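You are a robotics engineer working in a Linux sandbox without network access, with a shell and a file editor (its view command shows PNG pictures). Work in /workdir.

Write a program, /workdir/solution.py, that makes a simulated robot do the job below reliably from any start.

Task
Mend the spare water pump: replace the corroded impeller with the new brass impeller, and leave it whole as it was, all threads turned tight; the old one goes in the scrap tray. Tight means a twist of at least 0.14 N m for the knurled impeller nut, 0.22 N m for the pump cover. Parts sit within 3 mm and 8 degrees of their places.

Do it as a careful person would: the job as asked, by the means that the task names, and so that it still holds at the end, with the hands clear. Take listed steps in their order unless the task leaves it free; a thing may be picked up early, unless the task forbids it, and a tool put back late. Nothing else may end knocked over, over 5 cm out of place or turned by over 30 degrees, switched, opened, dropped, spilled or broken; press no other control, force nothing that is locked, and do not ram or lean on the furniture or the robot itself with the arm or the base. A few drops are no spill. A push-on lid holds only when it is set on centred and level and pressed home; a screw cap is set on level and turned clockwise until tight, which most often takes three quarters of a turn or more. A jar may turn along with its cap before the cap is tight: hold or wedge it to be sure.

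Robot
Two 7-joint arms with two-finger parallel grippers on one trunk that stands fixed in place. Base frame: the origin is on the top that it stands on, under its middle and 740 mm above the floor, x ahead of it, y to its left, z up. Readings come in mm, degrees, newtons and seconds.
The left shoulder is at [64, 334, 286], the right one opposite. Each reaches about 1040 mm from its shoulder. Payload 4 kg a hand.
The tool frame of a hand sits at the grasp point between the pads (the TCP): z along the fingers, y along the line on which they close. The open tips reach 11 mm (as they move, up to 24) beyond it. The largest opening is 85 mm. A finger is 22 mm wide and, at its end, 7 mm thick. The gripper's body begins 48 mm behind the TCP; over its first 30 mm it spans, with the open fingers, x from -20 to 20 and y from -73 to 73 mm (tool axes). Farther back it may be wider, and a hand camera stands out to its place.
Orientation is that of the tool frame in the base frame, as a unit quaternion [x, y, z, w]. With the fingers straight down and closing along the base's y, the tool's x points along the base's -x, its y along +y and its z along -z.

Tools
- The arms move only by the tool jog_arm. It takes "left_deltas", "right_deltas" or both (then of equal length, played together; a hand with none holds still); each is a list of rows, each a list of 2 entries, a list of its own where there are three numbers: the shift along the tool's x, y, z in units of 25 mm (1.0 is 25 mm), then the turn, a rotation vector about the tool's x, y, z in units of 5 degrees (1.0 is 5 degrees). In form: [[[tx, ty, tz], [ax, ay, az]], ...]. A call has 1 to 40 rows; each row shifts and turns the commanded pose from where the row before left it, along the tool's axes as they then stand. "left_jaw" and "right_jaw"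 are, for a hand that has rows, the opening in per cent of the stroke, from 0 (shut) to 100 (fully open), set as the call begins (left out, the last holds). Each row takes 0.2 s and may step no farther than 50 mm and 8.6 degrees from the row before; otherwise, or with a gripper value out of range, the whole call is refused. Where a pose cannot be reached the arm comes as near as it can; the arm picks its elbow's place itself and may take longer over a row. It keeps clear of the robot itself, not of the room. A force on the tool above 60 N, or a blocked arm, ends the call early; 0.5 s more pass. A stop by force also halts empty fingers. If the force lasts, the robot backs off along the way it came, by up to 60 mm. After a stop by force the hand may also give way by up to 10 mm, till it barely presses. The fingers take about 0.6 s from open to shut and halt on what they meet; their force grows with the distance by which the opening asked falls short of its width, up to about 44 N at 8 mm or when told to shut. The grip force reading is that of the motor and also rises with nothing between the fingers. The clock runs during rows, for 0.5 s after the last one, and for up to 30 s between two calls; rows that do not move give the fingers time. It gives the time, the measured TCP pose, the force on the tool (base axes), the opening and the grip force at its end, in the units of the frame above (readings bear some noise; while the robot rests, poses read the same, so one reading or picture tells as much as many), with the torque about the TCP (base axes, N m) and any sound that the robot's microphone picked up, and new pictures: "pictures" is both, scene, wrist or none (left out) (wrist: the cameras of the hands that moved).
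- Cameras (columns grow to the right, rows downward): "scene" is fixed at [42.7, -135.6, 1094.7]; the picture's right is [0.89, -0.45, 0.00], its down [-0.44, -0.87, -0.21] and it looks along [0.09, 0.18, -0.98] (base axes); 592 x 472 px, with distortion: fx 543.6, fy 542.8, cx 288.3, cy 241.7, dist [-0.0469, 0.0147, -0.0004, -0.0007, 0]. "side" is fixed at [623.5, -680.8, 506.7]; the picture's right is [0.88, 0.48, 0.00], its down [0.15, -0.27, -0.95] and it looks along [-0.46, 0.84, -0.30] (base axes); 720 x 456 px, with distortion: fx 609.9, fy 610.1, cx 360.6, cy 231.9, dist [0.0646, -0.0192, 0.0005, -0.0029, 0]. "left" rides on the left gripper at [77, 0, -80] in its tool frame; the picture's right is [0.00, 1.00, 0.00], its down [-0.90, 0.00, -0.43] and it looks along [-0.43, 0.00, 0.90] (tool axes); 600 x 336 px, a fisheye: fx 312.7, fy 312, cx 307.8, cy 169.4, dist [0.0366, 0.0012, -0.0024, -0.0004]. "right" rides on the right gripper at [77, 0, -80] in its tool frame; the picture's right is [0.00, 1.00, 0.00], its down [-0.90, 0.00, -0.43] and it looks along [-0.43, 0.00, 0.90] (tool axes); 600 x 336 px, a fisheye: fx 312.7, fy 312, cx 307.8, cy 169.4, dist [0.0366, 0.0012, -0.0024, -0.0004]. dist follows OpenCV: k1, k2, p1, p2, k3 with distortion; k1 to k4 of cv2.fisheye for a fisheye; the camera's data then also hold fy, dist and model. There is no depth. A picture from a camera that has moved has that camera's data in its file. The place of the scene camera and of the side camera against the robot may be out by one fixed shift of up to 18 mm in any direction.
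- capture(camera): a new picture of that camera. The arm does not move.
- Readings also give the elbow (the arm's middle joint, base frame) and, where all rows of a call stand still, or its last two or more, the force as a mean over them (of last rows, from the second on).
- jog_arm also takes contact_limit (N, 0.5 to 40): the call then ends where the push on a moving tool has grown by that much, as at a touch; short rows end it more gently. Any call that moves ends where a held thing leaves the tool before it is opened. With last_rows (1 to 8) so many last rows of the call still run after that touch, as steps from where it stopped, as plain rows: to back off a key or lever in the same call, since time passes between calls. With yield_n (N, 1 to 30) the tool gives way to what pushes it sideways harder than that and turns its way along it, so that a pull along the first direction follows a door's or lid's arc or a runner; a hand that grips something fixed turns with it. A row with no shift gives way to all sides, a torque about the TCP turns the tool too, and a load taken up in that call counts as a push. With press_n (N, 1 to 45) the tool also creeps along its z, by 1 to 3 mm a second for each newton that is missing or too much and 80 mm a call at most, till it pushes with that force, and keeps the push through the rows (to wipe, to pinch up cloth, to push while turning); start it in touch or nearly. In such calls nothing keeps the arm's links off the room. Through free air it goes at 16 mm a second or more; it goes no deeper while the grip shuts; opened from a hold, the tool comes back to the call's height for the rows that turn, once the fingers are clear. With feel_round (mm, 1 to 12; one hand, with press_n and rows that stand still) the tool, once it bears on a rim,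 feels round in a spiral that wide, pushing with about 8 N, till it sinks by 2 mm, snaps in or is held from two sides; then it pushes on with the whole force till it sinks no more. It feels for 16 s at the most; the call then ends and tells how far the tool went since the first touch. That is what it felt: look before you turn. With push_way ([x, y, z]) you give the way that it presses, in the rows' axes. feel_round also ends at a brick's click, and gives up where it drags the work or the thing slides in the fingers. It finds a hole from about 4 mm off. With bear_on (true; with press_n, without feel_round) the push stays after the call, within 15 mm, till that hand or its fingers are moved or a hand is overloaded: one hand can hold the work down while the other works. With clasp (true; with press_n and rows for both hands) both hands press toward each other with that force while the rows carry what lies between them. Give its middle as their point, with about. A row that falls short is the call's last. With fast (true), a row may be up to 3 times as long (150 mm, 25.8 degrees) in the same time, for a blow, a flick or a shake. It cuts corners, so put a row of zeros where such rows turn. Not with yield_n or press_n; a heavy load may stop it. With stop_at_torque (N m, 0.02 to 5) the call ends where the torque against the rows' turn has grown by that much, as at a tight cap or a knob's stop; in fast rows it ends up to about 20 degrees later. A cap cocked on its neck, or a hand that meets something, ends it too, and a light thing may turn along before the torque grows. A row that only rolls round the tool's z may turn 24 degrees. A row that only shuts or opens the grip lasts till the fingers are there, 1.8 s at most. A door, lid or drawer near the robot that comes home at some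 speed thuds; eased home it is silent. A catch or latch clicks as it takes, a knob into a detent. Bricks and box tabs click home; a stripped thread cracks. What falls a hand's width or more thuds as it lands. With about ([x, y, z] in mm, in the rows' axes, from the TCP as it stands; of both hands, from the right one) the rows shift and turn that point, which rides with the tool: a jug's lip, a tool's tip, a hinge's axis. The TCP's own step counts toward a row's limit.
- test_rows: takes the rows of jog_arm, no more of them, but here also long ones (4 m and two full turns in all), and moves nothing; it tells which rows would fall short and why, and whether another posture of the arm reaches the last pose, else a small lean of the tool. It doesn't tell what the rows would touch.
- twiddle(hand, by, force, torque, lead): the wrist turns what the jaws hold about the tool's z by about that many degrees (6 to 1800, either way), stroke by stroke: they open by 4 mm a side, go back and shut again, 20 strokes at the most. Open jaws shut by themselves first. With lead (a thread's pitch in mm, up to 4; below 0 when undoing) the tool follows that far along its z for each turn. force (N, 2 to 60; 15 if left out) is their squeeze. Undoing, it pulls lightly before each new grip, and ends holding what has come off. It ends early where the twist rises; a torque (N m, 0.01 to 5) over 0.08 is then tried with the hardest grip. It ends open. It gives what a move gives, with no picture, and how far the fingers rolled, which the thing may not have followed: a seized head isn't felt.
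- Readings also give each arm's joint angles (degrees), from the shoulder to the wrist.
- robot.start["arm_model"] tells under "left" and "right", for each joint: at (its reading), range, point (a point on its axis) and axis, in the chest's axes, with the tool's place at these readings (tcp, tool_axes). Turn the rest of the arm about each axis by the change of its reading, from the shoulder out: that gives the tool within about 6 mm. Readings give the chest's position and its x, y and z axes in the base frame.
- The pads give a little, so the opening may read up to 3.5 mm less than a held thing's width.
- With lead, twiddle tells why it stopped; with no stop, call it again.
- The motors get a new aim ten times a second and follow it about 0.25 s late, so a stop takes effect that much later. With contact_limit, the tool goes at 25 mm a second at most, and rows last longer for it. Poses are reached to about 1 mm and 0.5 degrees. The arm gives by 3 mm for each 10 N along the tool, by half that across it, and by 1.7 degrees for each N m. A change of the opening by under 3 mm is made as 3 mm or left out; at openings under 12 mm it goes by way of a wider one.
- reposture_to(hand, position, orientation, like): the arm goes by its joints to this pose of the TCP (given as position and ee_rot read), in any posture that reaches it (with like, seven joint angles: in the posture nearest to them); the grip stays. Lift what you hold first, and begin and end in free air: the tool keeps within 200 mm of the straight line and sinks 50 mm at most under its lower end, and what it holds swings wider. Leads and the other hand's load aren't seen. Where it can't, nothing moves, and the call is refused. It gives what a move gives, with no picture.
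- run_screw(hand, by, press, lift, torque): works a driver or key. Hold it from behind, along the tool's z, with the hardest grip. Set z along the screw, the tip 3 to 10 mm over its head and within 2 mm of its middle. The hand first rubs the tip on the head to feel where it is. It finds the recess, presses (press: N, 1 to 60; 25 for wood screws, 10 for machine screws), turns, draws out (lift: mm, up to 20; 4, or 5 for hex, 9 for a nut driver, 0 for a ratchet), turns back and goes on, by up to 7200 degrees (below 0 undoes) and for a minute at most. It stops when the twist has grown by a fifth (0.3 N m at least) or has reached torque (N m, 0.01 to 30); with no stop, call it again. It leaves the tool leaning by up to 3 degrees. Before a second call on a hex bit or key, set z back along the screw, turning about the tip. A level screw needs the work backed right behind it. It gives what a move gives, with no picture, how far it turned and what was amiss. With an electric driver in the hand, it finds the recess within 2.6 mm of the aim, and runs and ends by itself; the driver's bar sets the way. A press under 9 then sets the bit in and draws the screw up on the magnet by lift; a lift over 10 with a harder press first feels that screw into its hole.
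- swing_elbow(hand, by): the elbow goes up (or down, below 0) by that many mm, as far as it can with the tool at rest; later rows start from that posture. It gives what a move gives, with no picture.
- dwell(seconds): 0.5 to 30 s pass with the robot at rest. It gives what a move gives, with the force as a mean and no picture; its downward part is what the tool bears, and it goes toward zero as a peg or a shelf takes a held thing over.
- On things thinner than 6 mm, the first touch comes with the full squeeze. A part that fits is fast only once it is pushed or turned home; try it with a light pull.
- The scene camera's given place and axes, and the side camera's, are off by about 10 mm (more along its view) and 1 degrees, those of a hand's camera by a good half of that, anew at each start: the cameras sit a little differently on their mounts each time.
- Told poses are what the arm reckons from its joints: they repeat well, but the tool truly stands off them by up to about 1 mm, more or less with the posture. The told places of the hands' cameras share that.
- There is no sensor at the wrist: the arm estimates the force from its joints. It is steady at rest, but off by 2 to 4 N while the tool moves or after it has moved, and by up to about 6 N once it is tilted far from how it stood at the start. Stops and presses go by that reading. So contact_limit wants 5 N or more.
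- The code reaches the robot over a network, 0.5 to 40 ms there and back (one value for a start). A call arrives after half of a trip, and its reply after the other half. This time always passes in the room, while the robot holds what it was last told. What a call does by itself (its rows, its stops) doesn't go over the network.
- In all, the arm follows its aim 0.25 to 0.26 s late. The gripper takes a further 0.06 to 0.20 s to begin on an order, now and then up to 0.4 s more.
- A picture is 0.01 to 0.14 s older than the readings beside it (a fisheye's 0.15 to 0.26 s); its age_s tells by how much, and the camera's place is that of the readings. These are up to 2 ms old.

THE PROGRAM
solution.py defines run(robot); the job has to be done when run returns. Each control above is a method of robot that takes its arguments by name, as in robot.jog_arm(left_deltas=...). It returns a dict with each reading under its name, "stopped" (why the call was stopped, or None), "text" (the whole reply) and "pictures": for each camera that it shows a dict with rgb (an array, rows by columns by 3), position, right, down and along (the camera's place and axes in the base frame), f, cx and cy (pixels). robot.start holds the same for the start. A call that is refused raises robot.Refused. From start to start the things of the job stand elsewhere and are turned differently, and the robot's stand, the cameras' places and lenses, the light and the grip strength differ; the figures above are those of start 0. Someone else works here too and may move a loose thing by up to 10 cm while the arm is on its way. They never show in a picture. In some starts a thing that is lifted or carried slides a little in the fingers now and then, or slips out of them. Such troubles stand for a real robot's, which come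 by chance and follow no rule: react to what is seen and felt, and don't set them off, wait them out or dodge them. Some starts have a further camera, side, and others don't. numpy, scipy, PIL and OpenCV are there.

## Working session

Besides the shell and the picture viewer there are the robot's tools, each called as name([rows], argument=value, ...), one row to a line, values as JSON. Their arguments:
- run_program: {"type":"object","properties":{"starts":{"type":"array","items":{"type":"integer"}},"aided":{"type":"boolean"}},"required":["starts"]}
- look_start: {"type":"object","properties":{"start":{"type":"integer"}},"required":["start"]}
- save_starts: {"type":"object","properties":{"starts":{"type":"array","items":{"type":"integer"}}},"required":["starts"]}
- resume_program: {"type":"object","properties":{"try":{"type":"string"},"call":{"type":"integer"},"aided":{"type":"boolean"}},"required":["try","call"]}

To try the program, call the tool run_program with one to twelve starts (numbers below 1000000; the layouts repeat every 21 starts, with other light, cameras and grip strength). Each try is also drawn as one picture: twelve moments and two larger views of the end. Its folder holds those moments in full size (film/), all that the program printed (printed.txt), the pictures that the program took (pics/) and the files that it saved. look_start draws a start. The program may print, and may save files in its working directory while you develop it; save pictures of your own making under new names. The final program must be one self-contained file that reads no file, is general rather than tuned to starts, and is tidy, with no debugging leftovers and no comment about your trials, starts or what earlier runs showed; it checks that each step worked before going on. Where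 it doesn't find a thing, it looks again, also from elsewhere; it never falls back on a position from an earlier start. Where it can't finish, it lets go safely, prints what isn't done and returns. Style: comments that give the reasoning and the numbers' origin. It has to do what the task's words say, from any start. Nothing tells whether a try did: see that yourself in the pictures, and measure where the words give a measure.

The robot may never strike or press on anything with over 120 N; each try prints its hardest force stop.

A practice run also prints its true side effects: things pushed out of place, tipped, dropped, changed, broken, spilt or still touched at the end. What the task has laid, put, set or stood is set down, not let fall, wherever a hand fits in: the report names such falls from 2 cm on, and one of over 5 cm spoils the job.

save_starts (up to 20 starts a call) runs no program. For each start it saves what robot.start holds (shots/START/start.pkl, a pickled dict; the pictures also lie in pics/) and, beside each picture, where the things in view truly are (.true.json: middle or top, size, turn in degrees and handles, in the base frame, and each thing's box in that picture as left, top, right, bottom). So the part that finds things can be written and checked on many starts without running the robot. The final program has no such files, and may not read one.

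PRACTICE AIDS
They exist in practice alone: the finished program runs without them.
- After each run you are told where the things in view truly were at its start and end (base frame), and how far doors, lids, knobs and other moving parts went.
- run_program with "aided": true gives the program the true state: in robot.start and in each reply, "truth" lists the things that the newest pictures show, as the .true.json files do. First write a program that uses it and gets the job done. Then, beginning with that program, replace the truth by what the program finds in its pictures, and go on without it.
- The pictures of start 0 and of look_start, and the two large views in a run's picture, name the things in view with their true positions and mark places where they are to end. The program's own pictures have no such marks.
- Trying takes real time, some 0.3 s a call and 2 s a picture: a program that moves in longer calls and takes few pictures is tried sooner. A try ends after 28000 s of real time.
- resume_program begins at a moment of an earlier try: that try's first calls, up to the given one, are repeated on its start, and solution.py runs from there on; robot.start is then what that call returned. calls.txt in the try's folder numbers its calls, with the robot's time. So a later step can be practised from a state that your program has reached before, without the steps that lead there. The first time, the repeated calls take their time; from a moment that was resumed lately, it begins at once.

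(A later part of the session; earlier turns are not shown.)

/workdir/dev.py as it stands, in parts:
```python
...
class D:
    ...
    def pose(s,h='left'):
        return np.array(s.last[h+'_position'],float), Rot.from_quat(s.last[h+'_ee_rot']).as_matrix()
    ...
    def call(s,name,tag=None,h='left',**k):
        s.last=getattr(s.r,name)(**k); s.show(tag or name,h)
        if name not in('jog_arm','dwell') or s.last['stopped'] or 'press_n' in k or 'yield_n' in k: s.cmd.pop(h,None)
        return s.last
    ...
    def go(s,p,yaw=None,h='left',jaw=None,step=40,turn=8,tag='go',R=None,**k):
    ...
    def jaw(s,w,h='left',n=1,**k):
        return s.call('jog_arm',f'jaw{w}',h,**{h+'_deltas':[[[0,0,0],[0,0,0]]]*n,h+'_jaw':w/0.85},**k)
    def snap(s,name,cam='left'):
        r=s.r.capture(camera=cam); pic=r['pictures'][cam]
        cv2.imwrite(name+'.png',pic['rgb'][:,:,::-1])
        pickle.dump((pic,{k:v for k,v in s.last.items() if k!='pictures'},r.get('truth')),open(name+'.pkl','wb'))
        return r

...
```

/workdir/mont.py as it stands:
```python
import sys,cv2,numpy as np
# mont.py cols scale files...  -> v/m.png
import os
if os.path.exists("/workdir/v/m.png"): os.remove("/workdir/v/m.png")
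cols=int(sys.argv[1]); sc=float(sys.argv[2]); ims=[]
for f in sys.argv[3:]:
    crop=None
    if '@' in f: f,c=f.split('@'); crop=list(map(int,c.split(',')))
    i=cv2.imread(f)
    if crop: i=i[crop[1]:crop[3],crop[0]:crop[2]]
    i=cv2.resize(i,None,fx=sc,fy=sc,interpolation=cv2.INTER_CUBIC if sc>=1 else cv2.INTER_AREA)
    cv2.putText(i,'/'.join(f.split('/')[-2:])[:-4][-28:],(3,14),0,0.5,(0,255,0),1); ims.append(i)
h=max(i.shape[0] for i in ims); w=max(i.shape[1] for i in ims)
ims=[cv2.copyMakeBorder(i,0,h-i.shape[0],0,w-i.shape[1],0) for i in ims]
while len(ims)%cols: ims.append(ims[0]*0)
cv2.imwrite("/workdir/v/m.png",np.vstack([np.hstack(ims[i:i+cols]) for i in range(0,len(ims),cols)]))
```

resume_program(try="015_start0", call=320, aided=true)

```text
start 0: the program ran to its end; ended at 541 s after 125 calls; force stops 0; side effects: wp impeller is still touched; wp nut is still touched; picture: runs/016_start0/film.png
truly, at the start (base frame, mm): new brass impeller middle [262.0, -32.0, 12.0], turned 66.0 degrees; pump cover middle [150.0, -130.0, 169.0], turned 90.0 degrees; scrap tray top [130.0, 60.0, 4.0], turned 0.0 degrees
truly, at the end (base frame, mm): new brass impeller middle [150.0, -130.0, 140.0], turned 85.0 degrees; diffuser ring middle [290.0, -160.0, 15.0], turned 90.0 degrees; knurled impeller nut middle [150.0, -130.0, 159.0], turned -32.0 degrees; pump cover middle [283.0, -272.0, 29.0], turned 0.0 degrees; corroded impeller middle [130.0, 60.0, 16.0], turned 90.0 degrees; scrap tray top [130.0, 60.0, 4.0], turned 0.0 degrees; scrap tray middle [130.0, 60.0, 11.0], turned 90.0 degrees; yoke middle [145.0, 236.0, 19.0], turned 90.0 degrees; leaflet middle [-198.0, 131.0, 133.0], turned 100.0 degrees
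 w=21.1 g=43.9 q7=-2.6 stop=
[t] t=528.4 p=[ 150.3 -130.6  175.9] yaw=-65.5 tilt=0.11 F=[-3.1, 0.9, 2.4] T=[-0.31, 0.21, 0.44] w=21.8 g=43.9 q7=-0.6 stop=
[t] t=529.1 p=[ 150.3 -131.2  176. ] yaw=-67.4 tilt=0.11 F=[-2.4, 0.7, 3.7] T=[-0.26, 0.18, 0.36] w=21.8 g=43.9 q7=0.9 stop=
[t] t=529.8 p=[ 150.4 -131.4  175.9] yaw=-69.5 tilt=0.23 F=[-3.8, 1.3, 3.6] T=[-0.41, -0.02, 0.34] w=21.8 g=43.1 q7=2.9 stop=
    T [150.0, -130.0, 159.0] -31.0 [152.0, 166.0]
[t] t=530.5 p=[ 150.2 -131.4  175.9] yaw=-71.8 tilt=0.62 F=[-2.8, -1.7, 2.7] T=[-0.11, 0.19, 0.2] w=22.1 g=43.3 q7=4.6 stop=
[t] t=531.3 p=[ 150.2 -131.4  175.8] yaw=-73.7 tilt=0.16 F=[-2.3, 0.6, 3.1] T=[-0.4, 0.42, 0.22] w=22.1 g=44.0 q7=6.3 stop=
[t] t=532.0 p=[ 150.1 -131.3  175.7] yaw=-75.8 tilt=0.16 F=[-2.6, 0.1, 3.0] T=[-0.42, 0.34, 0.31] w=22.1 g=43.5 q7=8.1 stop=
[t] t=532.8 p=[ 150.1 -131.6  175.7] yaw=-77.8 tilt=0.16 F=[-2.3, -2.0, 2.4] T=[-0.07, 0.18, 0.18] w=22.1 g=44.1 q7=9.7 stop=
[t] t=533.7 p=[ 150.  -131.4  175.7] yaw=-79.9 tilt=0.41 F=[-3.6, -1.7, 2.3] T=[-0.04, -0.02, 0.15] w=22.1 g=44.0 q7=12.6 stop=
    T [150.0, -130.0, 159.0] -32.0 [152.0, 166.0]
[t] t=534.5 p=[ 149.9 -131.2  175.8] yaw=-81.7 tilt=0.16 F=[-4.0, -2.2, 2.7] T=[-0.07, 0.22, 0.1] w=22.1 g=43.9 q7=14.1 stop=
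[t] t=535.2 p=[ 149.9 -131.3  175.9] yaw=-84.0 tilt=0.41 F=[-4.1, -2.1, 2.2] T=[-0.19, 0.12, 0.12] w=21.8 g=44.0 q7=16.2 stop=
[t] t=535.9 p=[ 149.8 -131.2  175.9] yaw=-86.2 tilt=0.16 F=[-2.8, -0.1, 3.5] T=[-0.43, 0.26, 0.0] w=21.8 g=43.6 q7=17.9 stop=
[t] t=536.6 p=[ 149.8 -131.   175.9] yaw=-88.2 tilt=0.16 F=[-3.1, -1.1, 3.0] T=[-0.25, 0.21, 0.08] w=21.8 g=43.8 q7=19.5 stop=
[t] t=537.4 p=[ 149.8 -131.1  176. ] yaw=-90.0 tilt=0.00 F=[-1.1, -0.2, 4.3] T=[-0.31, 0.39, 0.06] w=21.1 g=43.6 q7=21.1 stop=
    T [150.0, -130.0, 159.0] -32.0 [152.0, 166.0]
[t] t=538.1 p=[ 149.7 -131.1  176. ] yaw=-92.3 tilt=0.16 F=[-1.8, -0.2, 4.8] T=[-0.21, 0.04, 0.03] w=21.1 g=44.3 q7=23.2 stop=
[t] t=538.9 p=[ 149.7 -131.   176. ] yaw=-94.1 tilt=0.00 F=[-2.1, 1.8, 4.1] T=[-0.52, 0.14, -0.07] w=20.8 g=44.1 q7=24.6 stop=
[t] t=539.6 p=[ 149.6 -131.   176.1] yaw=-96.2 tilt=0.16 F=[-3.0, 0.7, 3.2] T=[-0.44, 0.17, 0.15] w=20.8 g=43.9 q7=26.4 stop=
[t] t=540.3 p=[ 149.6 -131.1  176.1] yaw=-97.8 tilt=0.16 F=[-1.9, -0.7, 5.1] T=[-0.16, 0.25, 0.29] w=20.5 g=43.9 q7=27.8 stop=
[t] t=541.0 p=[ 149.6 -131.   176.1] yaw=-99.7 tilt=0.16 F=[-3.1, 1.2, 3.3] T=[-0.33, 0.39, 0.41] w=20.5 g=44.1 q7=29.4 stop=
    T [150.0, -130.0, 159.0] -32.0 [152.0, 166.0]
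```

```bash
cd /workdir && sed -e 's/ tilt=[0-9.]*//; s/ stop=$//' runs/016_start0/printed.txt | awk 'NR>30' | cut -c1-150 | head -90
```

```text
[jaw0] t=465.7 p=[ 149.9 -129.4  175.7] yaw=89.8 F=[-2.1, 2.5, 2.6] T=[-0.05, 0.0, 0.14] w=22.1 g=44.0 q7=-132.4
[go] t=468.4 p=[ 149.6 -130.   176. ] yaw=-90.2 F=[-3.3, 3.9, 1.9] T=[-0.56, -0.15, 0.12] w=20.5 g=43.9 q7=-30.4
[jaw30] t=469.9 p=[ 149.7 -130.   176. ] yaw=-90.2 F=[-0.5, 1.5, -0.3] T=[-0.5, -0.09, 0.08] w=30.4 g=0.0 q7=-30.4
[go] t=472.8 p=[ 150.  -130.5  174.1] yaw=89.8 F=[-0.6, 0.7, 0.0] T=[-0.14, 0.0, 0.0] w=30.4 g=0.1 q7=-132.3
    T [150.0, -130.0, 160.0] 113.0 [153.0, 167.0]
[jaw0] t=473.7 p=[ 149.8 -129.9  175.8] yaw=89.8 F=[-1.1, 1.5, 3.3] T=[-0.14, 0.24, -0.08] w=20.5 g=44.7 q7=-132.3
[m] t=474.5 p=[ 149.8 -130.   176. ] yaw=79.9 F=[-2.3, 2.7, 2.9] T=[-0.08, 0.04, 0.12] w=20.5 g=43.9 q7=-124.1
[m] t=475.2 p=[ 149.8 -130.   175.9] yaw=70.2 F=[-1.4, 2.8, 5.2] T=[-0.11, 0.0, 0.06] w=20.5 g=43.9 q7=-116.0
[m] t=475.9 p=[ 149.8 -130.   176. ] yaw=60.1 F=[-2.9, 2.4, 5.0] T=[0.23, 0.05, 0.0] w=20.5 g=43.7 q7=-107.6
[m] t=476.7 p=[ 149.8 -129.9  176.1] yaw=50.1 F=[-3.2, 3.5, 2.5] T=[-0.17, -0.19, 0.06] w=20.5 g=43.8 q7=-99.2
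[m] t=477.4 p=[ 149.9 -129.9  176.2] yaw=39.9 F=[-1.0, 3.6, 5.3] T=[-0.23, 0.12, 0.11] w=20.5 g=43.4 q7=-89.9
[m] t=478.3 p=[ 149.8 -129.9  176.2] yaw=29.7 F=[-2.2, 2.0, 3.1] T=[-0.03, 0.18, 0.02] w=20.5 g=43.4 q7=-81.4
[m] t=479.1 p=[ 149.8 -130.   176.1] yaw=19.7 F=[-1.1, 3.5, 3.9] T=[-0.25, 0.09, -0.03] w=20.5 g=43.9 q7=-73.2
[m] t=479.8 p=[ 149.8 -129.9  176.1] yaw=10.1 F=[-2.5, 3.9, 4.6] T=[-0.3, -0.02, -0.06] w=20.5 g=44.4 q7=-65.1
[m] t=480.5 p=[ 149.8 -130.   176.1] yaw=0.0 F=[-2.1, 1.8, 4.2] T=[0.03, 0.01, 0.03] w=20.5 g=43.4 q7=-56.8
[m] t=481.2 p=[ 149.8 -130.   176.1] yaw=-10.1 F=[-2.3, 4.0, 3.7] T=[-0.11, -0.09, 0.1] w=20.5 g=43.8 q7=-47.6
[m] t=482.0 p=[ 149.8 -130.   176.1] yaw=-19.9 F=[-2.0, 1.7, 4.1] T=[0.07, -0.18, 0.05] w=20.5 g=44.0 q7=-39.3
[m] t=482.7 p=[ 149.8 -130.   176. ] yaw=-29.9 F=[-1.5, 3.1, 2.7] T=[-0.1, -0.06, 0.1] w=20.5 g=44.0 q7=-30.9
[m] t=483.5 p=[ 149.8 -130.   176.1] yaw=-40.0 F=[-1.2, 3.3, 5.8] T=[0.08, 0.21, 0.2] w=20.5 g=44.1 q7=-22.5
[m] t=484.2 p=[ 149.8 -130.   176.1] yaw=-50.1 F=[-1.7, 3.0, 3.1] T=[0.09, -0.09, 0.11] w=20.5 g=43.6 q7=-13.9
[m] t=485.0 p=[ 149.8 -130.   176.1] yaw=-60.2 F=[-2.0, 1.8, 3.2] T=[-0.05, 0.04, 0.0] w=20.5 g=43.4 q7=-4.4
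[m] t=485.7 p=[ 149.8 -130.   176.1] yaw=-69.9 F=[0.4, 3.6, 3.7] T=[-0.27, 0.26, 0.06] w=20.5 g=43.2 q7=3.9
[m] t=486.4 p=[ 149.8 -130.   176.1] yaw=-79.9 F=[-2.6, 4.3, 3.9] T=[-0.27, -0.32, 0.2] w=20.5 g=44.1 q7=12.2
[m] t=487.1 p=[ 149.8 -130.   176.1] yaw=-89.8 F=[-1.5, 2.6, 3.4] T=[-0.13, -0.15, 0.21] w=20.5 g=43.4 q7=20.7
    T [150.0, -130.0, 160.0] -67.0 [153.0, 167.0]
[jaw30] t=488.5 p=[ 149.7 -130.   176. ] yaw=-89.8 F=[0.3, 0.6, -0.4] T=[-0.2, -0.07, 0.14] w=30.4 g=0.0 q7=20.7
[go] t=491.9 p=[ 150.4 -130.5  173.7] yaw=90.0 F=[-0.4, 1.2, -0.7] T=[-0.19, 0.04, -0.08] w=30.4 g=0.2 q7=-133.0
[jaw0] t=492.8 p=[ 150.  -129.9  175.4] yaw=90.0 F=[-1.4, 1.2, 5.0] T=[-0.06, 0.37, -0.01] w=20.5 g=43.5 q7=-133.0
[m] t=493.6 p=[ 150.  -129.9  175.6] yaw=80.1 F=[-4.5, 2.4, 5.3] T=[0.13, -0.04, 0.06] w=20.5 g=43.3 q7=-124.7
[m] t=494.3 p=[ 150.  -129.9  175.6] yaw=70.2 F=[-3.8, 2.6, 2.4] T=[-0.07, -0.19, 0.02] w=20.5 g=43.9 q7=-116.4
[m] t=495.1 p=[ 150.1 -129.9  175.7] yaw=60.3 F=[-2.8, 4.0, 5.8] T=[-0.18, -0.12, 0.04] w=20.5 g=44.4 q7=-108.1
[m] t=495.8 p=[ 150.1 -129.9  175.8] yaw=50.1 F=[-3.1, 3.5, 3.3] T=[-0.35, 0.09, 0.31] w=20.5 g=43.9 q7=-99.0
[m] t=496.5 p=[ 150.1 -129.9  175.9] yaw=40.1 F=[-3.1, 1.7, 4.0] T=[0.04, -0.02, 0.06] w=20.5 g=43.7 q7=-90.6
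[m] t=497.2 p=[ 150.1 -129.9  175.9] yaw=30.0 F=[-3.5, 3.3, 3.9] T=[-0.3, -0.14, -0.07] w=20.5 g=43.6 q7=-82.3
[m] t=497.9 p=[ 150.1 -129.9  175.8] yaw=20.0 F=[-2.1, 3.4, 5.1] T=[-0.27, 0.16, -0.05] w=20.5 g=44.4 q7=-73.9
[m] t=498.8 p=[ 150.1 -129.9  175.8] yaw=10.0 F=[-2.2, 2.4, 3.6] T=[-0.18, 0.09, 0.04] w=20.5 g=43.6 q7=-65.6
[m] t=499.5 p=[ 150.2 -129.9  175.8] yaw=0.2 F=[-2.7, 3.2, 4.5] T=[-0.31, -0.18, -0.06] w=20.5 g=44.2 q7=-56.5
[m] t=500.2 p=[ 150.1 -130.   175.8] yaw=-10.3 F=[-2.2, 3.9, 2.7] T=[-0.26, 0.24, -0.06] w=20.5 g=43.8 q7=-47.9
[m] t=500.9 p=[ 150.1 -130.   175.8] yaw=-20.3 F=[-1.2, 3.4, 4.3] T=[-0.08, 0.22, 0.02] w=20.5 g=44.1 q7=-39.7
[m] t=501.6 p=[ 150.1 -130.   175.7] yaw=-30.1 F=[-1.4, 2.1, 4.2] T=[0.04, 0.33, 0.02] w=20.5 g=43.8 q7=-31.4
[m] t=502.4 p=[ 150.1 -130.1  175.8] yaw=-40.2 F=[-2.9, 4.2, 4.5] T=[-0.08, 0.03, 0.03] w=20.5 g=43.8 q7=-22.8
[m] t=503.1 p=[ 150.1 -130.1  175.8] yaw=-50.3 F=[-2.6, 2.8, 4.0] T=[0.09, 0.16, 0.03] w=20.5 g=43.6 q7=-13.6
[m] t=503.8 p=[ 150.  -130.1  175.8] yaw=-59.9 F=[-2.6, 3.8, 3.9] T=[0.0, 0.05, 0.11] w=20.5 g=43.7 q7=-5.5
[m] t=504.7 p=[ 150.  -130.1  175.8] yaw=-69.9 F=[-3.4, 1.5, 3.1] T=[0.0, 0.09, 0.19] w=20.5 g=44.0 q7=3.0
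[m] t=505.6 p=[ 150.  -130.1  175.7] yaw=-80.0 F=[-3.7, 0.3, 5.3] T=[0.14, 0.07, -0.04] w=20.5 g=44.1 q7=11.5
[m] t=506.6 p=[ 149.9 -130.1  175.7] yaw=-90.0 F=[-2.6, 1.8, 3.8] T=[0.06, 0.08, 0.0] w=20.5 g=44.3 q7=20.0
    T [150.0, -130.0, 159.0] 113.0 [152.0, 166.0]
[jaw30] t=507.9 p=[ 149.9 -130.1  175.6] yaw=-90.0 F=[0.5, 1.2, -0.9] T=[0.05, 0.13, -0.02] w=30.4 g=0.2 q7=20.0
[go] t=511.2 p=[ 150.5 -130.1  173.5] yaw=89.9 F=[0.7, 2.1, -0.4] T=[-0.14, 0.06, 0.05] w=30.4 g=0.1 q7=-132.6
[jaw0] t=512.1 p=[ 150.1 -130.4  173.6] yaw=89.9 F=[-2.4, 1.5, 0.7] T=[-0.12, 0.05, 0.03] w=24.0 g=43.6 q7=-132.6
[m] t=512.9 p=[ 150.1 -130.5  175.4] yaw=80.1 F=[-4.7, 0.7, 3.8] T=[-0.11, 0.07, -0.09] w=20.5 g=44.0 q7=-124.3
[m] t=513.6 p=[ 150.  -130.5  175.6] yaw=69.9 F=[-3.4, 1.7, 2.7] T=[-0.28, 0.14, 0.03] w=20.5 g=43.6 q7=-115.9
[m] t=514.3 p=[ 149.9 -130.5  175.7] yaw=60.1 F=[-4.4, 1.3, 5.6] T=[-0.1, -0.07, 0.11] w=20.5 g=43.9 q7=-107.7
[m] t=515.0 p=[ 149.8 -130.4  175.8] yaw=50.1 F=[-3.8, 1.2, 4.0] T=[-0.07, 0.22, 0.23] w=20.5 g=43.7 q7=-99.1
[m] t=515.8 p=[ 149.7 -130.3  175.9] yaw=39.8 F=[-4.9, 0.8, 4.9] T=[-0.13, -0.06, 0.17] w=20.5 g=44.1 q7=-90.5
[m] t=516.6 p=[ 149.6 -130.2  175.9] yaw=29.9 F=[-2.9, -0.3, 4.3] T=[0.0, 0.24, 0.0] w=20.5 g=43.4 q7=-82.3
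[m] t=517.3 p=[ 149.6 -130.1  175.8] yaw=19.9 F=[-4.1, 0.9, 3.2] T=[0.01, -0.09, 0.0] w=20.5 g=43.9 q7=-72.9
[m] t=518.0 p=[ 149.1 -130.1  175.9] yaw=9.9 F=[-3.3, 1.7, 1.2] T=[-0.09, 0.04, 0.11] w=20.5 g=43.4 q7=-64.8
[m] t=518.8 p=[ 149.1 -130.   175.9] yaw=-0.2 F=[-4.5, 0.8, 3.5] T=[-0.04, -0.25, 0.13] w=20.5 g=43.8 q7=-56.4
[m] t=519.5 p=[ 149.2 -129.8  175.8] yaw=-10.2 F=[-2.5, 1.6, 4.8] T=[-0.25, 0.13, 0.15] w=20.5 g=44.2 q7=-48.0
[m] t=520.3 p=[ 149.2 -129.8  175.8] yaw=-19.9 F=[-4.0, 0.2, 3.6] T=[0.05, -0.17, 0.18] w=20.5 g=43.3 q7=-39.8
[m] t=521.0 p=[ 149.2 -129.7  175.8] yaw=-30.0 F=[-2.5, 3.9, 4.5] T=[-0.36, 0.06, 0.06] w=20.5 g=44.5 q7=-31.4
[m] t=521.7 p=[ 149.3 -129.6  175.9] yaw=-39.6 F=[-3.9, 2.9, 5.0] T=[-0.06, 0.11, 0.33] w=20.5 g=43.6 q7=-22.6
[m] t=522.4 p=[ 149.6 -129.7  175.9] yaw=-49.5 F=[-4.1, 4.8, 3.1] T=[-0.37, 0.09, 0.49] w=20.5 g=43.4 q7=-14.1
    T [150.0, -130.0, 159.0] -25.0 [152.0, 166.0]
[t] t=523.2 p=[ 149.6 -129.7  175.9] yaw=-51.3 F=[-4.9, 2.8, 3.6] T=[-0.11, 0.16, 0.54] w=20.8 g=43.6 q7=-12.7
[t] t=523.9 p=[ 149.6 -129.7  175.9] yaw=-53.2 F=[-3.4, 2.7, 4.2] T=[0.0, 0.12, 0.57] w=20.8 g=43.9 q7=-11.0
[t] t=524.6 p=[ 149.6 -129.7  176.1] yaw=-55.3 F=[-3.6, 2.4, 5.8] T=[0.05, 0.13, 0.45] w=20.8 g=43.6 q7=-9.3
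[t] t=525.3 p=[ 149.6 -129.8  176.1] yaw=-57.0 F=[-4.5, 2.9, 5.6] T=[-0.08, 0.17, 0.54] w=20.8 g=43.6 q7=-7.8
[t] t=526.1 p=[ 149.9 -130.1  176.1] yaw=-59.3 F=[-5.2, 2.3, 4.1] T=[0.11, -0.19, 0.36] w=21.1 g=44.0 q7=-5.8
    T [150.0, -130.0, 159.0] -31.0 [152.0, 166.0]
[t] t=526.8 p=[ 149.9 -130.2  176.1] yaw=-61.4 F=[-3.5, 1.0, 2.4] T=[-0.2, 0.32, 0.49] w=21.1 g=43.5 q7=-4.2
[t] t=527.5 p=[ 150.2 -130.3  176. ] yaw=-63.3 F=[-2.9, 1.0, 2.3] T=[-0.22, 0.22, 0.49] w=21.1 g=43.9 q7=-2.6
[t] t=528.4 p=[ 150.3 -130.6  175.9] yaw=-65.5 F=[-3.1, 0.9, 2.4] T=[-0.31, 0.21, 0.44] w=21.8 g=43.9 q7=-0.6
[t] t=529.1 p=[ 150.3 -131.2  176. ] yaw=-67.4 F=[-2.4, 0.7, 3.7] T=[-0.26, 0.18, 0.36] w=21.8 g=43.9 q7=0.9
[t] t=529.8 p=[ 150.4 -131.4  175.9] yaw=-69.5 F=[-3.8, 1.3, 3.6] T=[-0.41, -0.02, 0.34] w=21.8 g=43.1 q7=2.9
    T [150.0, -130.0, 159.0] -31.0 [152.0, 166.0]
[t] t=530.5 p=[ 150.2 -131.4  175.9] yaw=-71.8 F=[-2.8, -1.7, 2.7] T=[-0.11, 0.19, 0.2] w=22.1 g=43.3 q7=4.6
[t] t=531.3 p=[ 150.2 -131.4  175.8] yaw=-73.7 F=[-2.3, 0.6, 3.1] T=[-0.4, 0.42, 0.22] w=22.1 g=44.0 q7=6.3
[t] t=532.0 p=[ 150.1 -131.3  175.7] yaw=-75.8 F=[-2.6, 0.1, 3.0] T=[-0.42, 0.34, 0.31] w=22.1 g=43.5 q7=8.1
[t] t=532.8 p=[ 150.1 -131.6  175.7] yaw=-77.8 F=[-2.3, -2.0, 2.4] T=[-0.07, 0.18, 0.18] w=22.1 g=44.1 q7=9.7
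[t] t=533.7 p=[ 150.  -131.4  175.7] yaw=-79.9 F=[-3.6, -1.7, 2.3] T=[-0.04, -0.02, 0.15] w=22.1 g=44.0 q7=12.6
    T [150.0, -130.0, 159.0] -32.0 [152.0, 166.0]
[t] t=534.5 p=[ 149.9 -131.2  175.8] yaw=-81.7 F=[-4.0, -2.2, 2.7] T=[-0.07, 0.22, 0.1] w=22.1 g=43.9 q7=14.1
[t] t=535.2 p=[ 149.9 -131.3  175.9] yaw=-84.0 F=[-4.1, -2.1, 2.2] T=[-0.19, 0.12, 0.12] w=21.8 g=44.0 q7=16.2
[t] t=535.9 p=[ 149.8 -131.2  175.9] yaw=-86.2 F=[-2.8, -0.1, 3.5] T=[-0.43, 0.26, 0.0] w=21.8 g=43.6 q7=17.9
[t] t=536.6 p=[ 149.8 -131.   175.9] yaw=-88.2 F=[-3.1, -1.1, 3.0] T=[-0.25, 0.21, 0.08] w=21.8 g=43.8 q7=19.5
[t] t=537.4 p=[ 149.8 -131.1  176. ] yaw=-90.0 F=[-1.1, -0.2, 4.3] T=[-0.31, 0.39, 0.06] w=21.1 g=43.6 q7=21.1
    T [150.0, -130.0, 159.0] -32.0 [152.0, 166.0]
[t] t=538.1 p=[ 149.7 -131.1  176. ] yaw=-92.3 F=[-1.8, -0.2, 4.8] T=[-0.21, 0.04, 0.03] w=21.1 g=44.3 q7=23.2
```

```bash
cd /workdir && grep -c heard runs/016_start0/printed.txt; tail -2 runs/016_start0/calls.txt
cat > solution.py <<'EOF'
import sys,os; sys.path.insert(0,'/workdir')
from dev import *
def T(d,key,name=None):
    r=d.snap(name) if name else d.r.capture(camera='left')
    for t in r['truth']:
        if key in t['name']: print('    T',t['centre'],t.get('yaw'),t.get('tilt'),t.get('foot_top_z'))
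def run(robot):
    d=D(robot); C=np.array([150,-130,0.])
    d.jaw(32); d.call('jog_arm',left_deltas=[[[0,0,-1],[0,0,0]]]*2); d.cmd['left']=d.pose()
    d.go(C+[0,0,260],0); d.snap('a0')
    Df=np.array([290,-160,0.]); d.go(Df+[0,0,260],0,jaw=58); d.go(Df+[0,0,100]); d.go(Df+[0,0,36],step=15); d.jaw(0); d.go(Df+[0,0,60],step=10); T(d,'diff','a1')
    d.go(Df+[0,0,240]); d.go(C+[0,0,240]); T(d,'diff','a2')
    for dx,dy in ((4,0),(2.5,0),(0,-1.5),(0,0)):
        print('=====',dx,dy)
        d.go(C+[dx,dy,215],step=10); d.go(C+[dx,dy,168],step=2.5,contact_limit=7); T(d,'diff')
        if dx or dy: d.go(C+[dx,dy,215],step=10)
    d.jaw(58); d.go(C+[0,0,260],step=20); T(d,'diff','a3')
    K=np.array([283,-272,0.]); d.go(K+[0,0,260],90,jaw=76); d.go(K+[0,0,120]); d.go(K+[0,0,49],step=15); d.jaw(0); d.go(K+[0,0,70],step=10); T(d,'cover','a4')
    d.go(K+[0,0,260]); d.go(C+[0,0,260]); T(d,'cover','a5')
    for dx,dy in ((5,0),(3,0),(0,-1.5),(0,0)):
        print('=====',dx,dy)
        d.go(C+[dx,dy,220],step=10); d.go(C+[dx,dy,180],step=2.5,contact_limit=7); T(d,'cover')
        if dx or dy: d.go(C+[dx,dy,220],step=10)
EOF
```

```text
0
444 541.0 s jog_arm
445 541.0 s capture
```

resume_program(try="016_start0", call=445, aided=true)

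```text
start 0: the program ran to its end; ended at 611 s after 55 calls; force stops 0; side effects: wp cover is still touched; picture: runs/017_start0/film.png
truly, at the start (base frame, mm): new brass impeller middle [262.0, -32.0, 12.0], turned 66.0 degrees; pump cover middle [150.0, -130.0, 169.0], turned 90.0 degrees; scrap tray top [130.0, 60.0, 4.0], turned 0.0 degrees
truly, at the end (base frame, mm): new brass impeller middle [150.0, -130.0, 140.0], turned 85.0 degrees; diffuser ring middle [150.0, -130.0, 155.0], turned 90.0 degrees; knurled impeller nut middle [150.0, -130.0, 159.0], turned -32.0 degrees; pump cover middle [150.0, -130.0, 173.0], turned 1.0 degrees; corroded impeller middle [130.0, 60.0, 16.0], turned 90.0 degrees; scrap tray top [130.0, 60.0, 4.0], turned 0.0 degrees; scrap tray middle [130.0, 60.0, 11.0], turned 90.0 degrees; yoke middle [145.0, 236.0, 19.0], turned 90.0 degrees; leaflet middle [-198.0, 131.0, 133.0], turned 100.0 degrees
o] t=589.9 p=[ 282.5 -272.1   69.3] yaw=89.8 tilt=0.26 F=[-1.1, 0.7, -3.6] T=[0.06, 0.04, -0.07] w=56.0 g=43.6 q7=-136.9 stop=
    T [283.0, -272.0, 50.0] 0.0 0 [21.0, 79.0]
[go] t=591.5 p=[ 282.8 -272.   259.6] yaw=89.7 tilt=0.26 F=[0.0, 1.3, -2.5] T=[-0.21, 0.14, 0.07] w=56.0 g=43.8 q7=-145.2 stop=
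[go] t=593.2 p=[ 150.4 -129.4  259. ] yaw=89.7 tilt=0.16 F=[1.2, 0.6, -1.7] T=[-0.05, 0.33, 0.01] w=56.0 g=43.6 q7=-143.1 stop=
    T [151.0, -130.0, 240.0] 0.0 0 [211.0, 269.0]
===== 5 0
[go] t=594.9 p=[ 155.9 -129.8  219.3] yaw=89.8 tilt=0.26 F=[-1.3, 0.6, -1.0] T=[-0.1, -0.2, 0.12] w=56.0 g=43.4 q7=-140.7 stop=
[go] t=597.3 p=[ 154.9 -130.2  203.1] yaw=89.7 tilt=0.26 F=[-0.5, 0.7, -1.0] T=[0.02, -0.11, -0.02] w=56.0 g=43.1 q7=-140.0 stop=stopped in row 9 (left hand): the force on the tool changed by as much as was asked; the c
    T [155.0, -130.0, 184.0] 0.0 0 [155.0, 213.0]
[go] t=598.3 p=[ 155.9 -130.   220.3] yaw=89.8 tilt=0.11 F=[0.2, 0.5, -3.0] T=[-0.05, 0.1, 0.05] w=56.0 g=43.5 q7=-140.9 stop=
===== 3 0
[go] t=599.0 p=[ 153.3 -129.7  220.1] yaw=89.7 tilt=0.11 F=[0.6, 0.1, -2.2] T=[0.11, 0.13, 0.09] w=56.0 g=43.6 q7=-141.2 stop=
[go] t=601.4 p=[ 153.2 -129.8  203. ] yaw=89.8 tilt=0.26 F=[1.2, 1.0, -1.5] T=[-0.06, -0.03, -0.03] w=56.0 g=43.6 q7=-140.4 stop=stopped in row 10 (left hand): the force on the tool changed by as much as was asked; the 
    T [153.0, -130.0, 184.0] 0.0 0 [155.0, 213.0]
[go] t=602.4 p=[ 153.2 -129.2  220.4] yaw=89.7 tilt=0.26 F=[0.7, -0.4, -2.4] T=[0.08, -0.09, -0.02] w=56.0 g=43.2 q7=-141.4 stop=
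===== 0 -1.5
[go] t=603.1 p=[ 149.9 -131.4  220.6] yaw=89.7 tilt=0.11 F=[0.3, 1.7, -1.1] T=[-0.11, -0.08, -0.08] w=56.0 g=43.9 q7=-141.8 stop=
[go] t=606.3 p=[ 149.9 -130.5  192.7] yaw=89.8 tilt=0.26 F=[0.0, 0.9, -1.7] T=[-0.17, 0.35, 0.05] w=56.0 g=43.6 q7=-140.3 stop=stopped in row 13 (left hand): the force on the tool changed by as much as was asked; the 
    T [150.0, -130.0, 173.0] 0.0 0 [144.0, 202.0]
[go] t=607.6 p=[ 150.2 -131.4  220.2] yaw=89.7 tilt=0.11 F=[0.2, 0.8, -1.7] T=[-0.08, 0.04, -0.06] w=56.0 g=43.8 q7=-142.1 stop=
===== 0 0
[go] t=608.3 p=[ 150.4 -130.2  220.3] yaw=89.7 tilt=0.11 F=[0.1, 2.1, -2.4] T=[-0.24, 0.06, -0.06] w=56.0 g=43.8 q7=-142.0 stop=
[go] t=611.5 p=[ 149.9 -130.   193.4] yaw=89.8 tilt=0.11 F=[-0.3, 1.1, -1.1] T=[-0.26, 0.11, 0.11] w=56.0 g=43.8 q7=-140.7 stop=stopped in row 13 (left hand): the force on the tool changed by as much as was asked; the 
    T [150.0, -130.0, 173.0] 1.0 0 [144.0, 202.0]
```

```bash
cd /workdir && sed -e 's/ tilt=[0-9.]*//; s/ stop=$//; s/ T=.* w=/ w=/' runs/017_start0/printed.txt | cut -c1-130 | sed -n 5,42p; tail -1 runs/017_start0/calls.txt; python3 mont.py 3 0.8 runs/017_start0/a{0,1,2,3,4,5}.png
cat > solution.py <<'EOF'
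import sys,os; sys.path.insert(0,'/workdir')
from dev import *
def T(d,key,name=None):
    r=d.snap(name) if name else d.r.capture(camera='left')
    for t in r['truth']:
        if key in t['name']: print('    T',t['centre'],t.get('yaw'),t.get('tilt'),t.get('foot_top_z'))
def run(robot):
    d=D(robot); C=np.array([150,-130,0.])
    z=192.5
    for i in range(6):
        for y in range(60,-91,-30):
            z=max(188.5,z-0.2)
            d.go(C+[0,0,z],y,turn=15,tag='m')
            if abs(d.last['left_ft_torque'][2])>0.35: break
        else:
            T(d,'cover'); d.jaw(68); d.go(C+[0,0,z],90,turn=22.5); d.jaw(0); continue
        break
    T(d,'cover','b0')
    for k in range(12):
        y-=3
        d.go(C+[0,0,z],y,turn=10,tag='t')
        if k%3==2: T(d,'cover','b1')
EOF
```

```text
[go] t=549.2 p=[ 290.  -159.3   99.4] yaw=-0.3 F=[-0.4, 0.9, 0.4] w=58.2 g=0.1 q7=-42.3
[go] t=550.8 p=[ 290.4 -159.1   35.2] yaw=-0.3 F=[-0.4, 0.1, 1.2] w=58.2 g=0.0 q7=-39.2
[jaw0] t=552.4 p=[ 290.2 -159.9   35.9] yaw=-0.3 F=[0.0, 1.6, 0.4] w=41.9 g=43.5 q7=-39.3
[go] t=553.5 p=[ 289.6 -159.5   60.3] yaw=-0.3 F=[-0.3, -0.2, -1.4] w=41.9 g=43.9 q7=-40.4
    T [290.0, -160.0, 40.0] 90.0 0 [24.0, 55.0]
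[go] t=555.2 p=[ 290.3 -160.6  240.5] yaw=-0.3 F=[-2.0, 2.2, -2.1] w=41.9 g=43.3 q7=-47.4
[go] t=556.5 p=[ 150.3 -129.2  240.2] yaw=-0.3 F=[2.2, 0.5, -1.9] w=41.9 g=43.3 q7=-61.2
    T [150.0, -129.0, 220.0] 90.0 0 [204.0, 235.0]
===== 4 0
[go] t=557.7 p=[ 154.9 -129.4  215.2] yaw=-0.3 F=[-0.8, 1.3, 0.3] w=41.9 g=43.6 q7=-59.7
[go] t=561.0 p=[ 153.6 -129.9  187.4] yaw=-0.3 F=[0.2, 1.9, 1.1] w=41.9 g=43.8 q7=-58.8 stop=stopped in row 14 (left hand): the fo
    T [154.0, -130.0, 167.0] 90.0 1 [151.0, 182.0]
[go] t=562.1 p=[ 154.3 -130.   215.6] yaw=-0.3 F=[-1.3, 1.0, -2.2] w=41.9 g=43.2 q7=-60.2
===== 2.5 0
[go] t=562.8 p=[ 153.3 -129.4  215.2] yaw=-0.3 F=[-0.9, 1.0, -1.7] w=41.9 g=43.7 q7=-60.3
[go] t=566.2 p=[ 153.  -130.   186.8] yaw=-0.3 F=[-0.6, 1.7, -1.2] w=41.9 g=43.3 q7=-59.2 stop=stopped in row 14 (left hand): the 
    T [153.0, -130.0, 166.0] 90.0 2 [150.0, 182.0]
[go] t=567.3 p=[ 152.8 -129.7  215.7] yaw=-0.3 F=[0.6, 2.1, -1.9] w=41.9 g=43.8 q7=-60.8
===== 0 -1.5
[go] t=568.1 p=[ 150.5 -131.1  215.7] yaw=-0.3 F=[-0.7, 1.6, -0.3] w=41.9 g=43.7 q7=-61.1
[go] t=572.3 p=[ 151.  -131.3  175.5] yaw=-0.3 F=[-1.6, 1.5, 1.4] w=41.9 g=43.7 q7=-59.3 stop=stopped in row 19 (left hand): the f
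    T [151.0, -132.0, 155.0] 90.0 0 [140.0, 170.0]
[go] t=573.6 p=[ 150.2 -130.9  215.8] yaw=-0.3 F=[-0.1, 0.4, -0.7] w=41.9 g=43.5 q7=-61.8
===== 0 0
[go] t=574.4 p=[ 150.1 -130.3  215.5] yaw=-0.3 F=[-0.1, 0.3, -1.4] w=41.9 g=43.7 q7=-61.7
[go] t=578.6 p=[ 150.1 -130.1  175.9] yaw=-0.3 F=[0.3, 1.4, 1.0] w=41.9 g=44.4 q7=-60.2 stop=stopped in row 18 (left hand): the fo
    T [150.0, -130.0, 155.0] 90.0 0 [140.0, 170.0]
[jaw58] t=579.7 p=[ 150.1 -130.1  175.9] yaw=-0.3 F=[0.4, 1.1, 0.3] w=57.6 g=0.1 q7=-60.2
[go] t=581.2 p=[ 150.  -130.1  260.5] yaw=-0.3 F=[-0.2, 0.5, -1.0] w=57.6 g=0.1 q7=-64.1
    T [150.0, -130.0, 155.0] 90.0 0 [140.0, 170.0]
[go] t=584.2 p=[ 283.5 -272.3  258.6] yaw=89.9 F=[-1.8, 1.9, -1.6] w=76.8 g=0.1 q7=-145.7
[go] t=585.7 p=[ 282.5 -272.5  118.7] yaw=89.7 F=[-2.1, 1.3, -0.3] w=76.8 g=0.1 q7=-138.6
[go] t=587.2 p=[ 282.3 -272.2   48.1] yaw=89.7 F=[-0.5, 1.7, 1.2] w=76.8 g=0.0 q7=-136.2
[jaw0] t=588.8 p=[ 282.5 -272.1   48.2] yaw=89.8 F=[0.0, 1.8, 0.5] w=56.0 g=43.6 q7=-136.2
[go] t=589.9 p=[ 282.5 -272.1   69.3] yaw=89.8 F=[-1.1, 0.7, -3.6] w=56.0 g=43.6 q7=-136.9
    T [283.0, -272.0, 50.0] 0.0 0 [21.0, 79.0]
[go] t=591.5 p=[ 282.8 -272.   259.6] yaw=89.7 F=[0.0, 1.3, -2.5] w=56.0 g=43.8 q7=-145.2
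[go] t=593.2 p=[ 150.4 -129.4  259. ] yaw=89.7 F=[1.2, 0.6, -1.7] w=56.0 g=43.6 q7=-143.1
500 611.5 s capture
```

View /workdir/v/m.png

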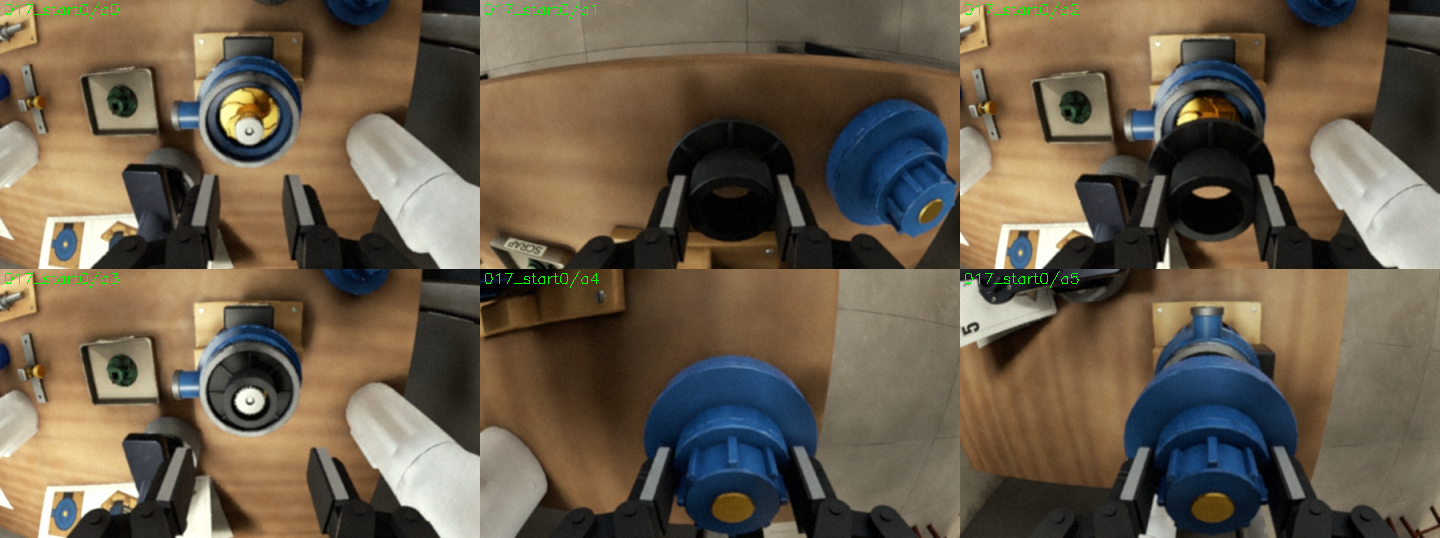

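resume_program(try="017_start0", call=500, aided=true)

```text
start 0: the program ran to its end; ended at 668 s after 58 calls; force stops 0; side effects: wp cover is still touched; picture: runs/018_start0/film.png
truly, at the start (base frame, mm): new brass impeller middle [262.0, -32.0, 12.0], turned 66.0 degrees; pump cover middle [150.0, -130.0, 169.0], turned 90.0 degrees; scrap tray top [130.0, 60.0, 4.0], turned 0.0 degrees
truly, at the end (base frame, mm): new brass impeller middle [150.0, -130.0, 140.0], turned 85.0 degrees; diffuser ring middle [150.0, -130.0, 155.0], turned 90.0 degrees; knurled impeller nut middle [150.0, -130.0, 159.0], turned -32.0 degrees; pump cover middle [150.0, -130.0, 169.0], turned 0.0 degrees; corroded impeller middle [130.0, 60.0, 16.0], turned 90.0 degrees; scrap tray top [130.0, 60.0, 4.0], turned 0.0 degrees; scrap tray middle [130.0, 60.0, 11.0], turned 90.0 degrees; yoke middle [145.0, 236.0, 19.0], turned 90.0 degrees; leaflet middle [-198.0, 131.0, 133.0], turned 100.0 degrees
2] w=56.0 g=44.4 q7=-44.6 stop=
[m] t=651.7 p=[ 149.7 -129.9  188. ] yaw=-89.7 tilt=0.26 F=[-4.1, 1.5, 0.3] T=[-0.13, -0.36, 0.21] w=56.0 g=43.3 q7=-20.9 stop=
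    T [150.0, -130.0, 169.0] 0.0 0 [140.0, 198.0]
[jaw68] t=652.7 p=[ 150.2 -130.   189. ] yaw=-90.2 tilt=0.26 F=[-1.2, 1.7, 0.2] T=[-0.38, -0.26, 0.1] w=68.5 g=0.0 q7=-20.4 stop=
[go] t=655.5 p=[ 150.2 -129.7  188.8] yaw=90.3 tilt=0.11 F=[-0.1, 0.4, -0.6] T=[0.06, -0.09, 0.03] w=68.5 g=0.0 q7=-133.0 stop=
[jaw0] t=657.2 p=[ 149.8 -129.8  188.6] yaw=90.0 tilt=0.16 F=[-0.5, 0.2, -0.5] T=[0.07, -0.29, 0.11] w=56.0 g=43.6 q7=-132.9 stop=
[m] t=658.1 p=[ 150.5 -129.2  187.8] yaw=60.9 tilt=0.51 F=[-3.7, 0.2, 0.5] T=[-0.02, -0.23, 0.6] w=56.0 g=43.2 q7=-116.3 stop=
    T [150.0, -130.0, 169.0] 0.0 0 [140.0, 198.0]
[t] t=658.8 p=[ 150.9 -128.4  187.6] yaw=58.0 tilt=0.47 F=[-1.2, 2.5, 1.2] T=[0.0, -0.2, 0.63] w=56.0 g=43.9 q7=-113.9 stop=
[t] t=660.3 p=[ 149.8 -129.7  187.8] yaw=54.4 tilt=0.26 F=[-1.1, -3.2, -3.0] T=[-0.11, -0.01, 0.29] w=55.7 g=42.7 q7=-111.2 stop=
[t] t=661.0 p=[ 150.9 -128.5  188. ] yaw=51.4 tilt=0.47 F=[0.6, -1.0, -3.0] T=[-0.03, 0.21, 0.23] w=55.0 g=40.8 q7=-108.5 stop=
    T [150.0, -130.0, 169.0] 0.0 0 [140.0, 198.0]
[t] t=661.8 p=[ 150.3 -129.5  188. ] yaw=48.6 tilt=0.26 F=[-3.2, -0.2, -0.2] T=[-0.29, -0.4, 0.42] w=54.7 g=39.7 q7=-106.2 stop=
[t] t=662.5 p=[ 150.4 -129.5  188. ] yaw=46.7 tilt=0.23 F=[-2.4, 0.7, 0.0] T=[-0.36, -0.18, 1.01] w=55.0 g=39.1 q7=-104.6 stop=
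[t] t=664.0 p=[ 150.8 -128.9  188.5] yaw=44.0 tilt=0.23 F=[2.4, 1.9, 1.3] T=[-0.21, 0.07, 1.03] w=55.7 g=39.9 q7=-102.3 stop=
    T [150.0, -130.0, 169.0] 0.0 0 [140.0, 198.0]
[t] t=664.7 p=[ 149.9 -129.8  188.4] yaw=40.3 tilt=0.16 F=[0.5, -0.6, -0.9] T=[-0.05, -0.14, 0.86] w=55.7 g=41.9 q7=-99.4 stop=
[t] t=665.5 p=[ 149.6 -130.   188.4] yaw=37.0 tilt=0.16 F=[1.6, 1.3, -0.5] T=[-0.28, 0.12, 0.8] w=55.7 g=43.1 q7=-96.6 stop=
[t] t=666.2 p=[ 149.9 -129.8  188.6] yaw=34.3 tilt=0.32 F=[0.4, 1.1, -0.1] T=[-0.16, -0.01, 0.72] w=55.7 g=43.6 q7=-94.3 stop=
    T [150.0, -130.0, 169.0] 0.0 0 [140.0, 198.0]
[t] t=666.9 p=[ 150.2 -129.6  188.7] yaw=31.1 tilt=0.11 F=[-0.1, 2.1, -0.1] T=[-0.16, -0.16, 0.62] w=56.0 g=43.6 q7=-91.4 stop=
[t] t=667.6 p=[ 149.9 -129.8  188.9] yaw=27.8 tilt=0.11 F=[1.3, 1.2, 1.1] T=[-0.19, 0.14, 0.55] w=56.0 g=42.7 q7=-88.6 stop=
[t] t=668.4 p=[ 149.6 -129.8  188.9] yaw=24.6 tilt=0.11 F=[2.3, -0.2, 0.1] T=[-0.04, 0.34, 0.4] w=55.7 g=42.2 q7=-86.0 stop=
    T [150.0, -130.0, 169.0] 0.0 0 [140.0, 198.0]
```

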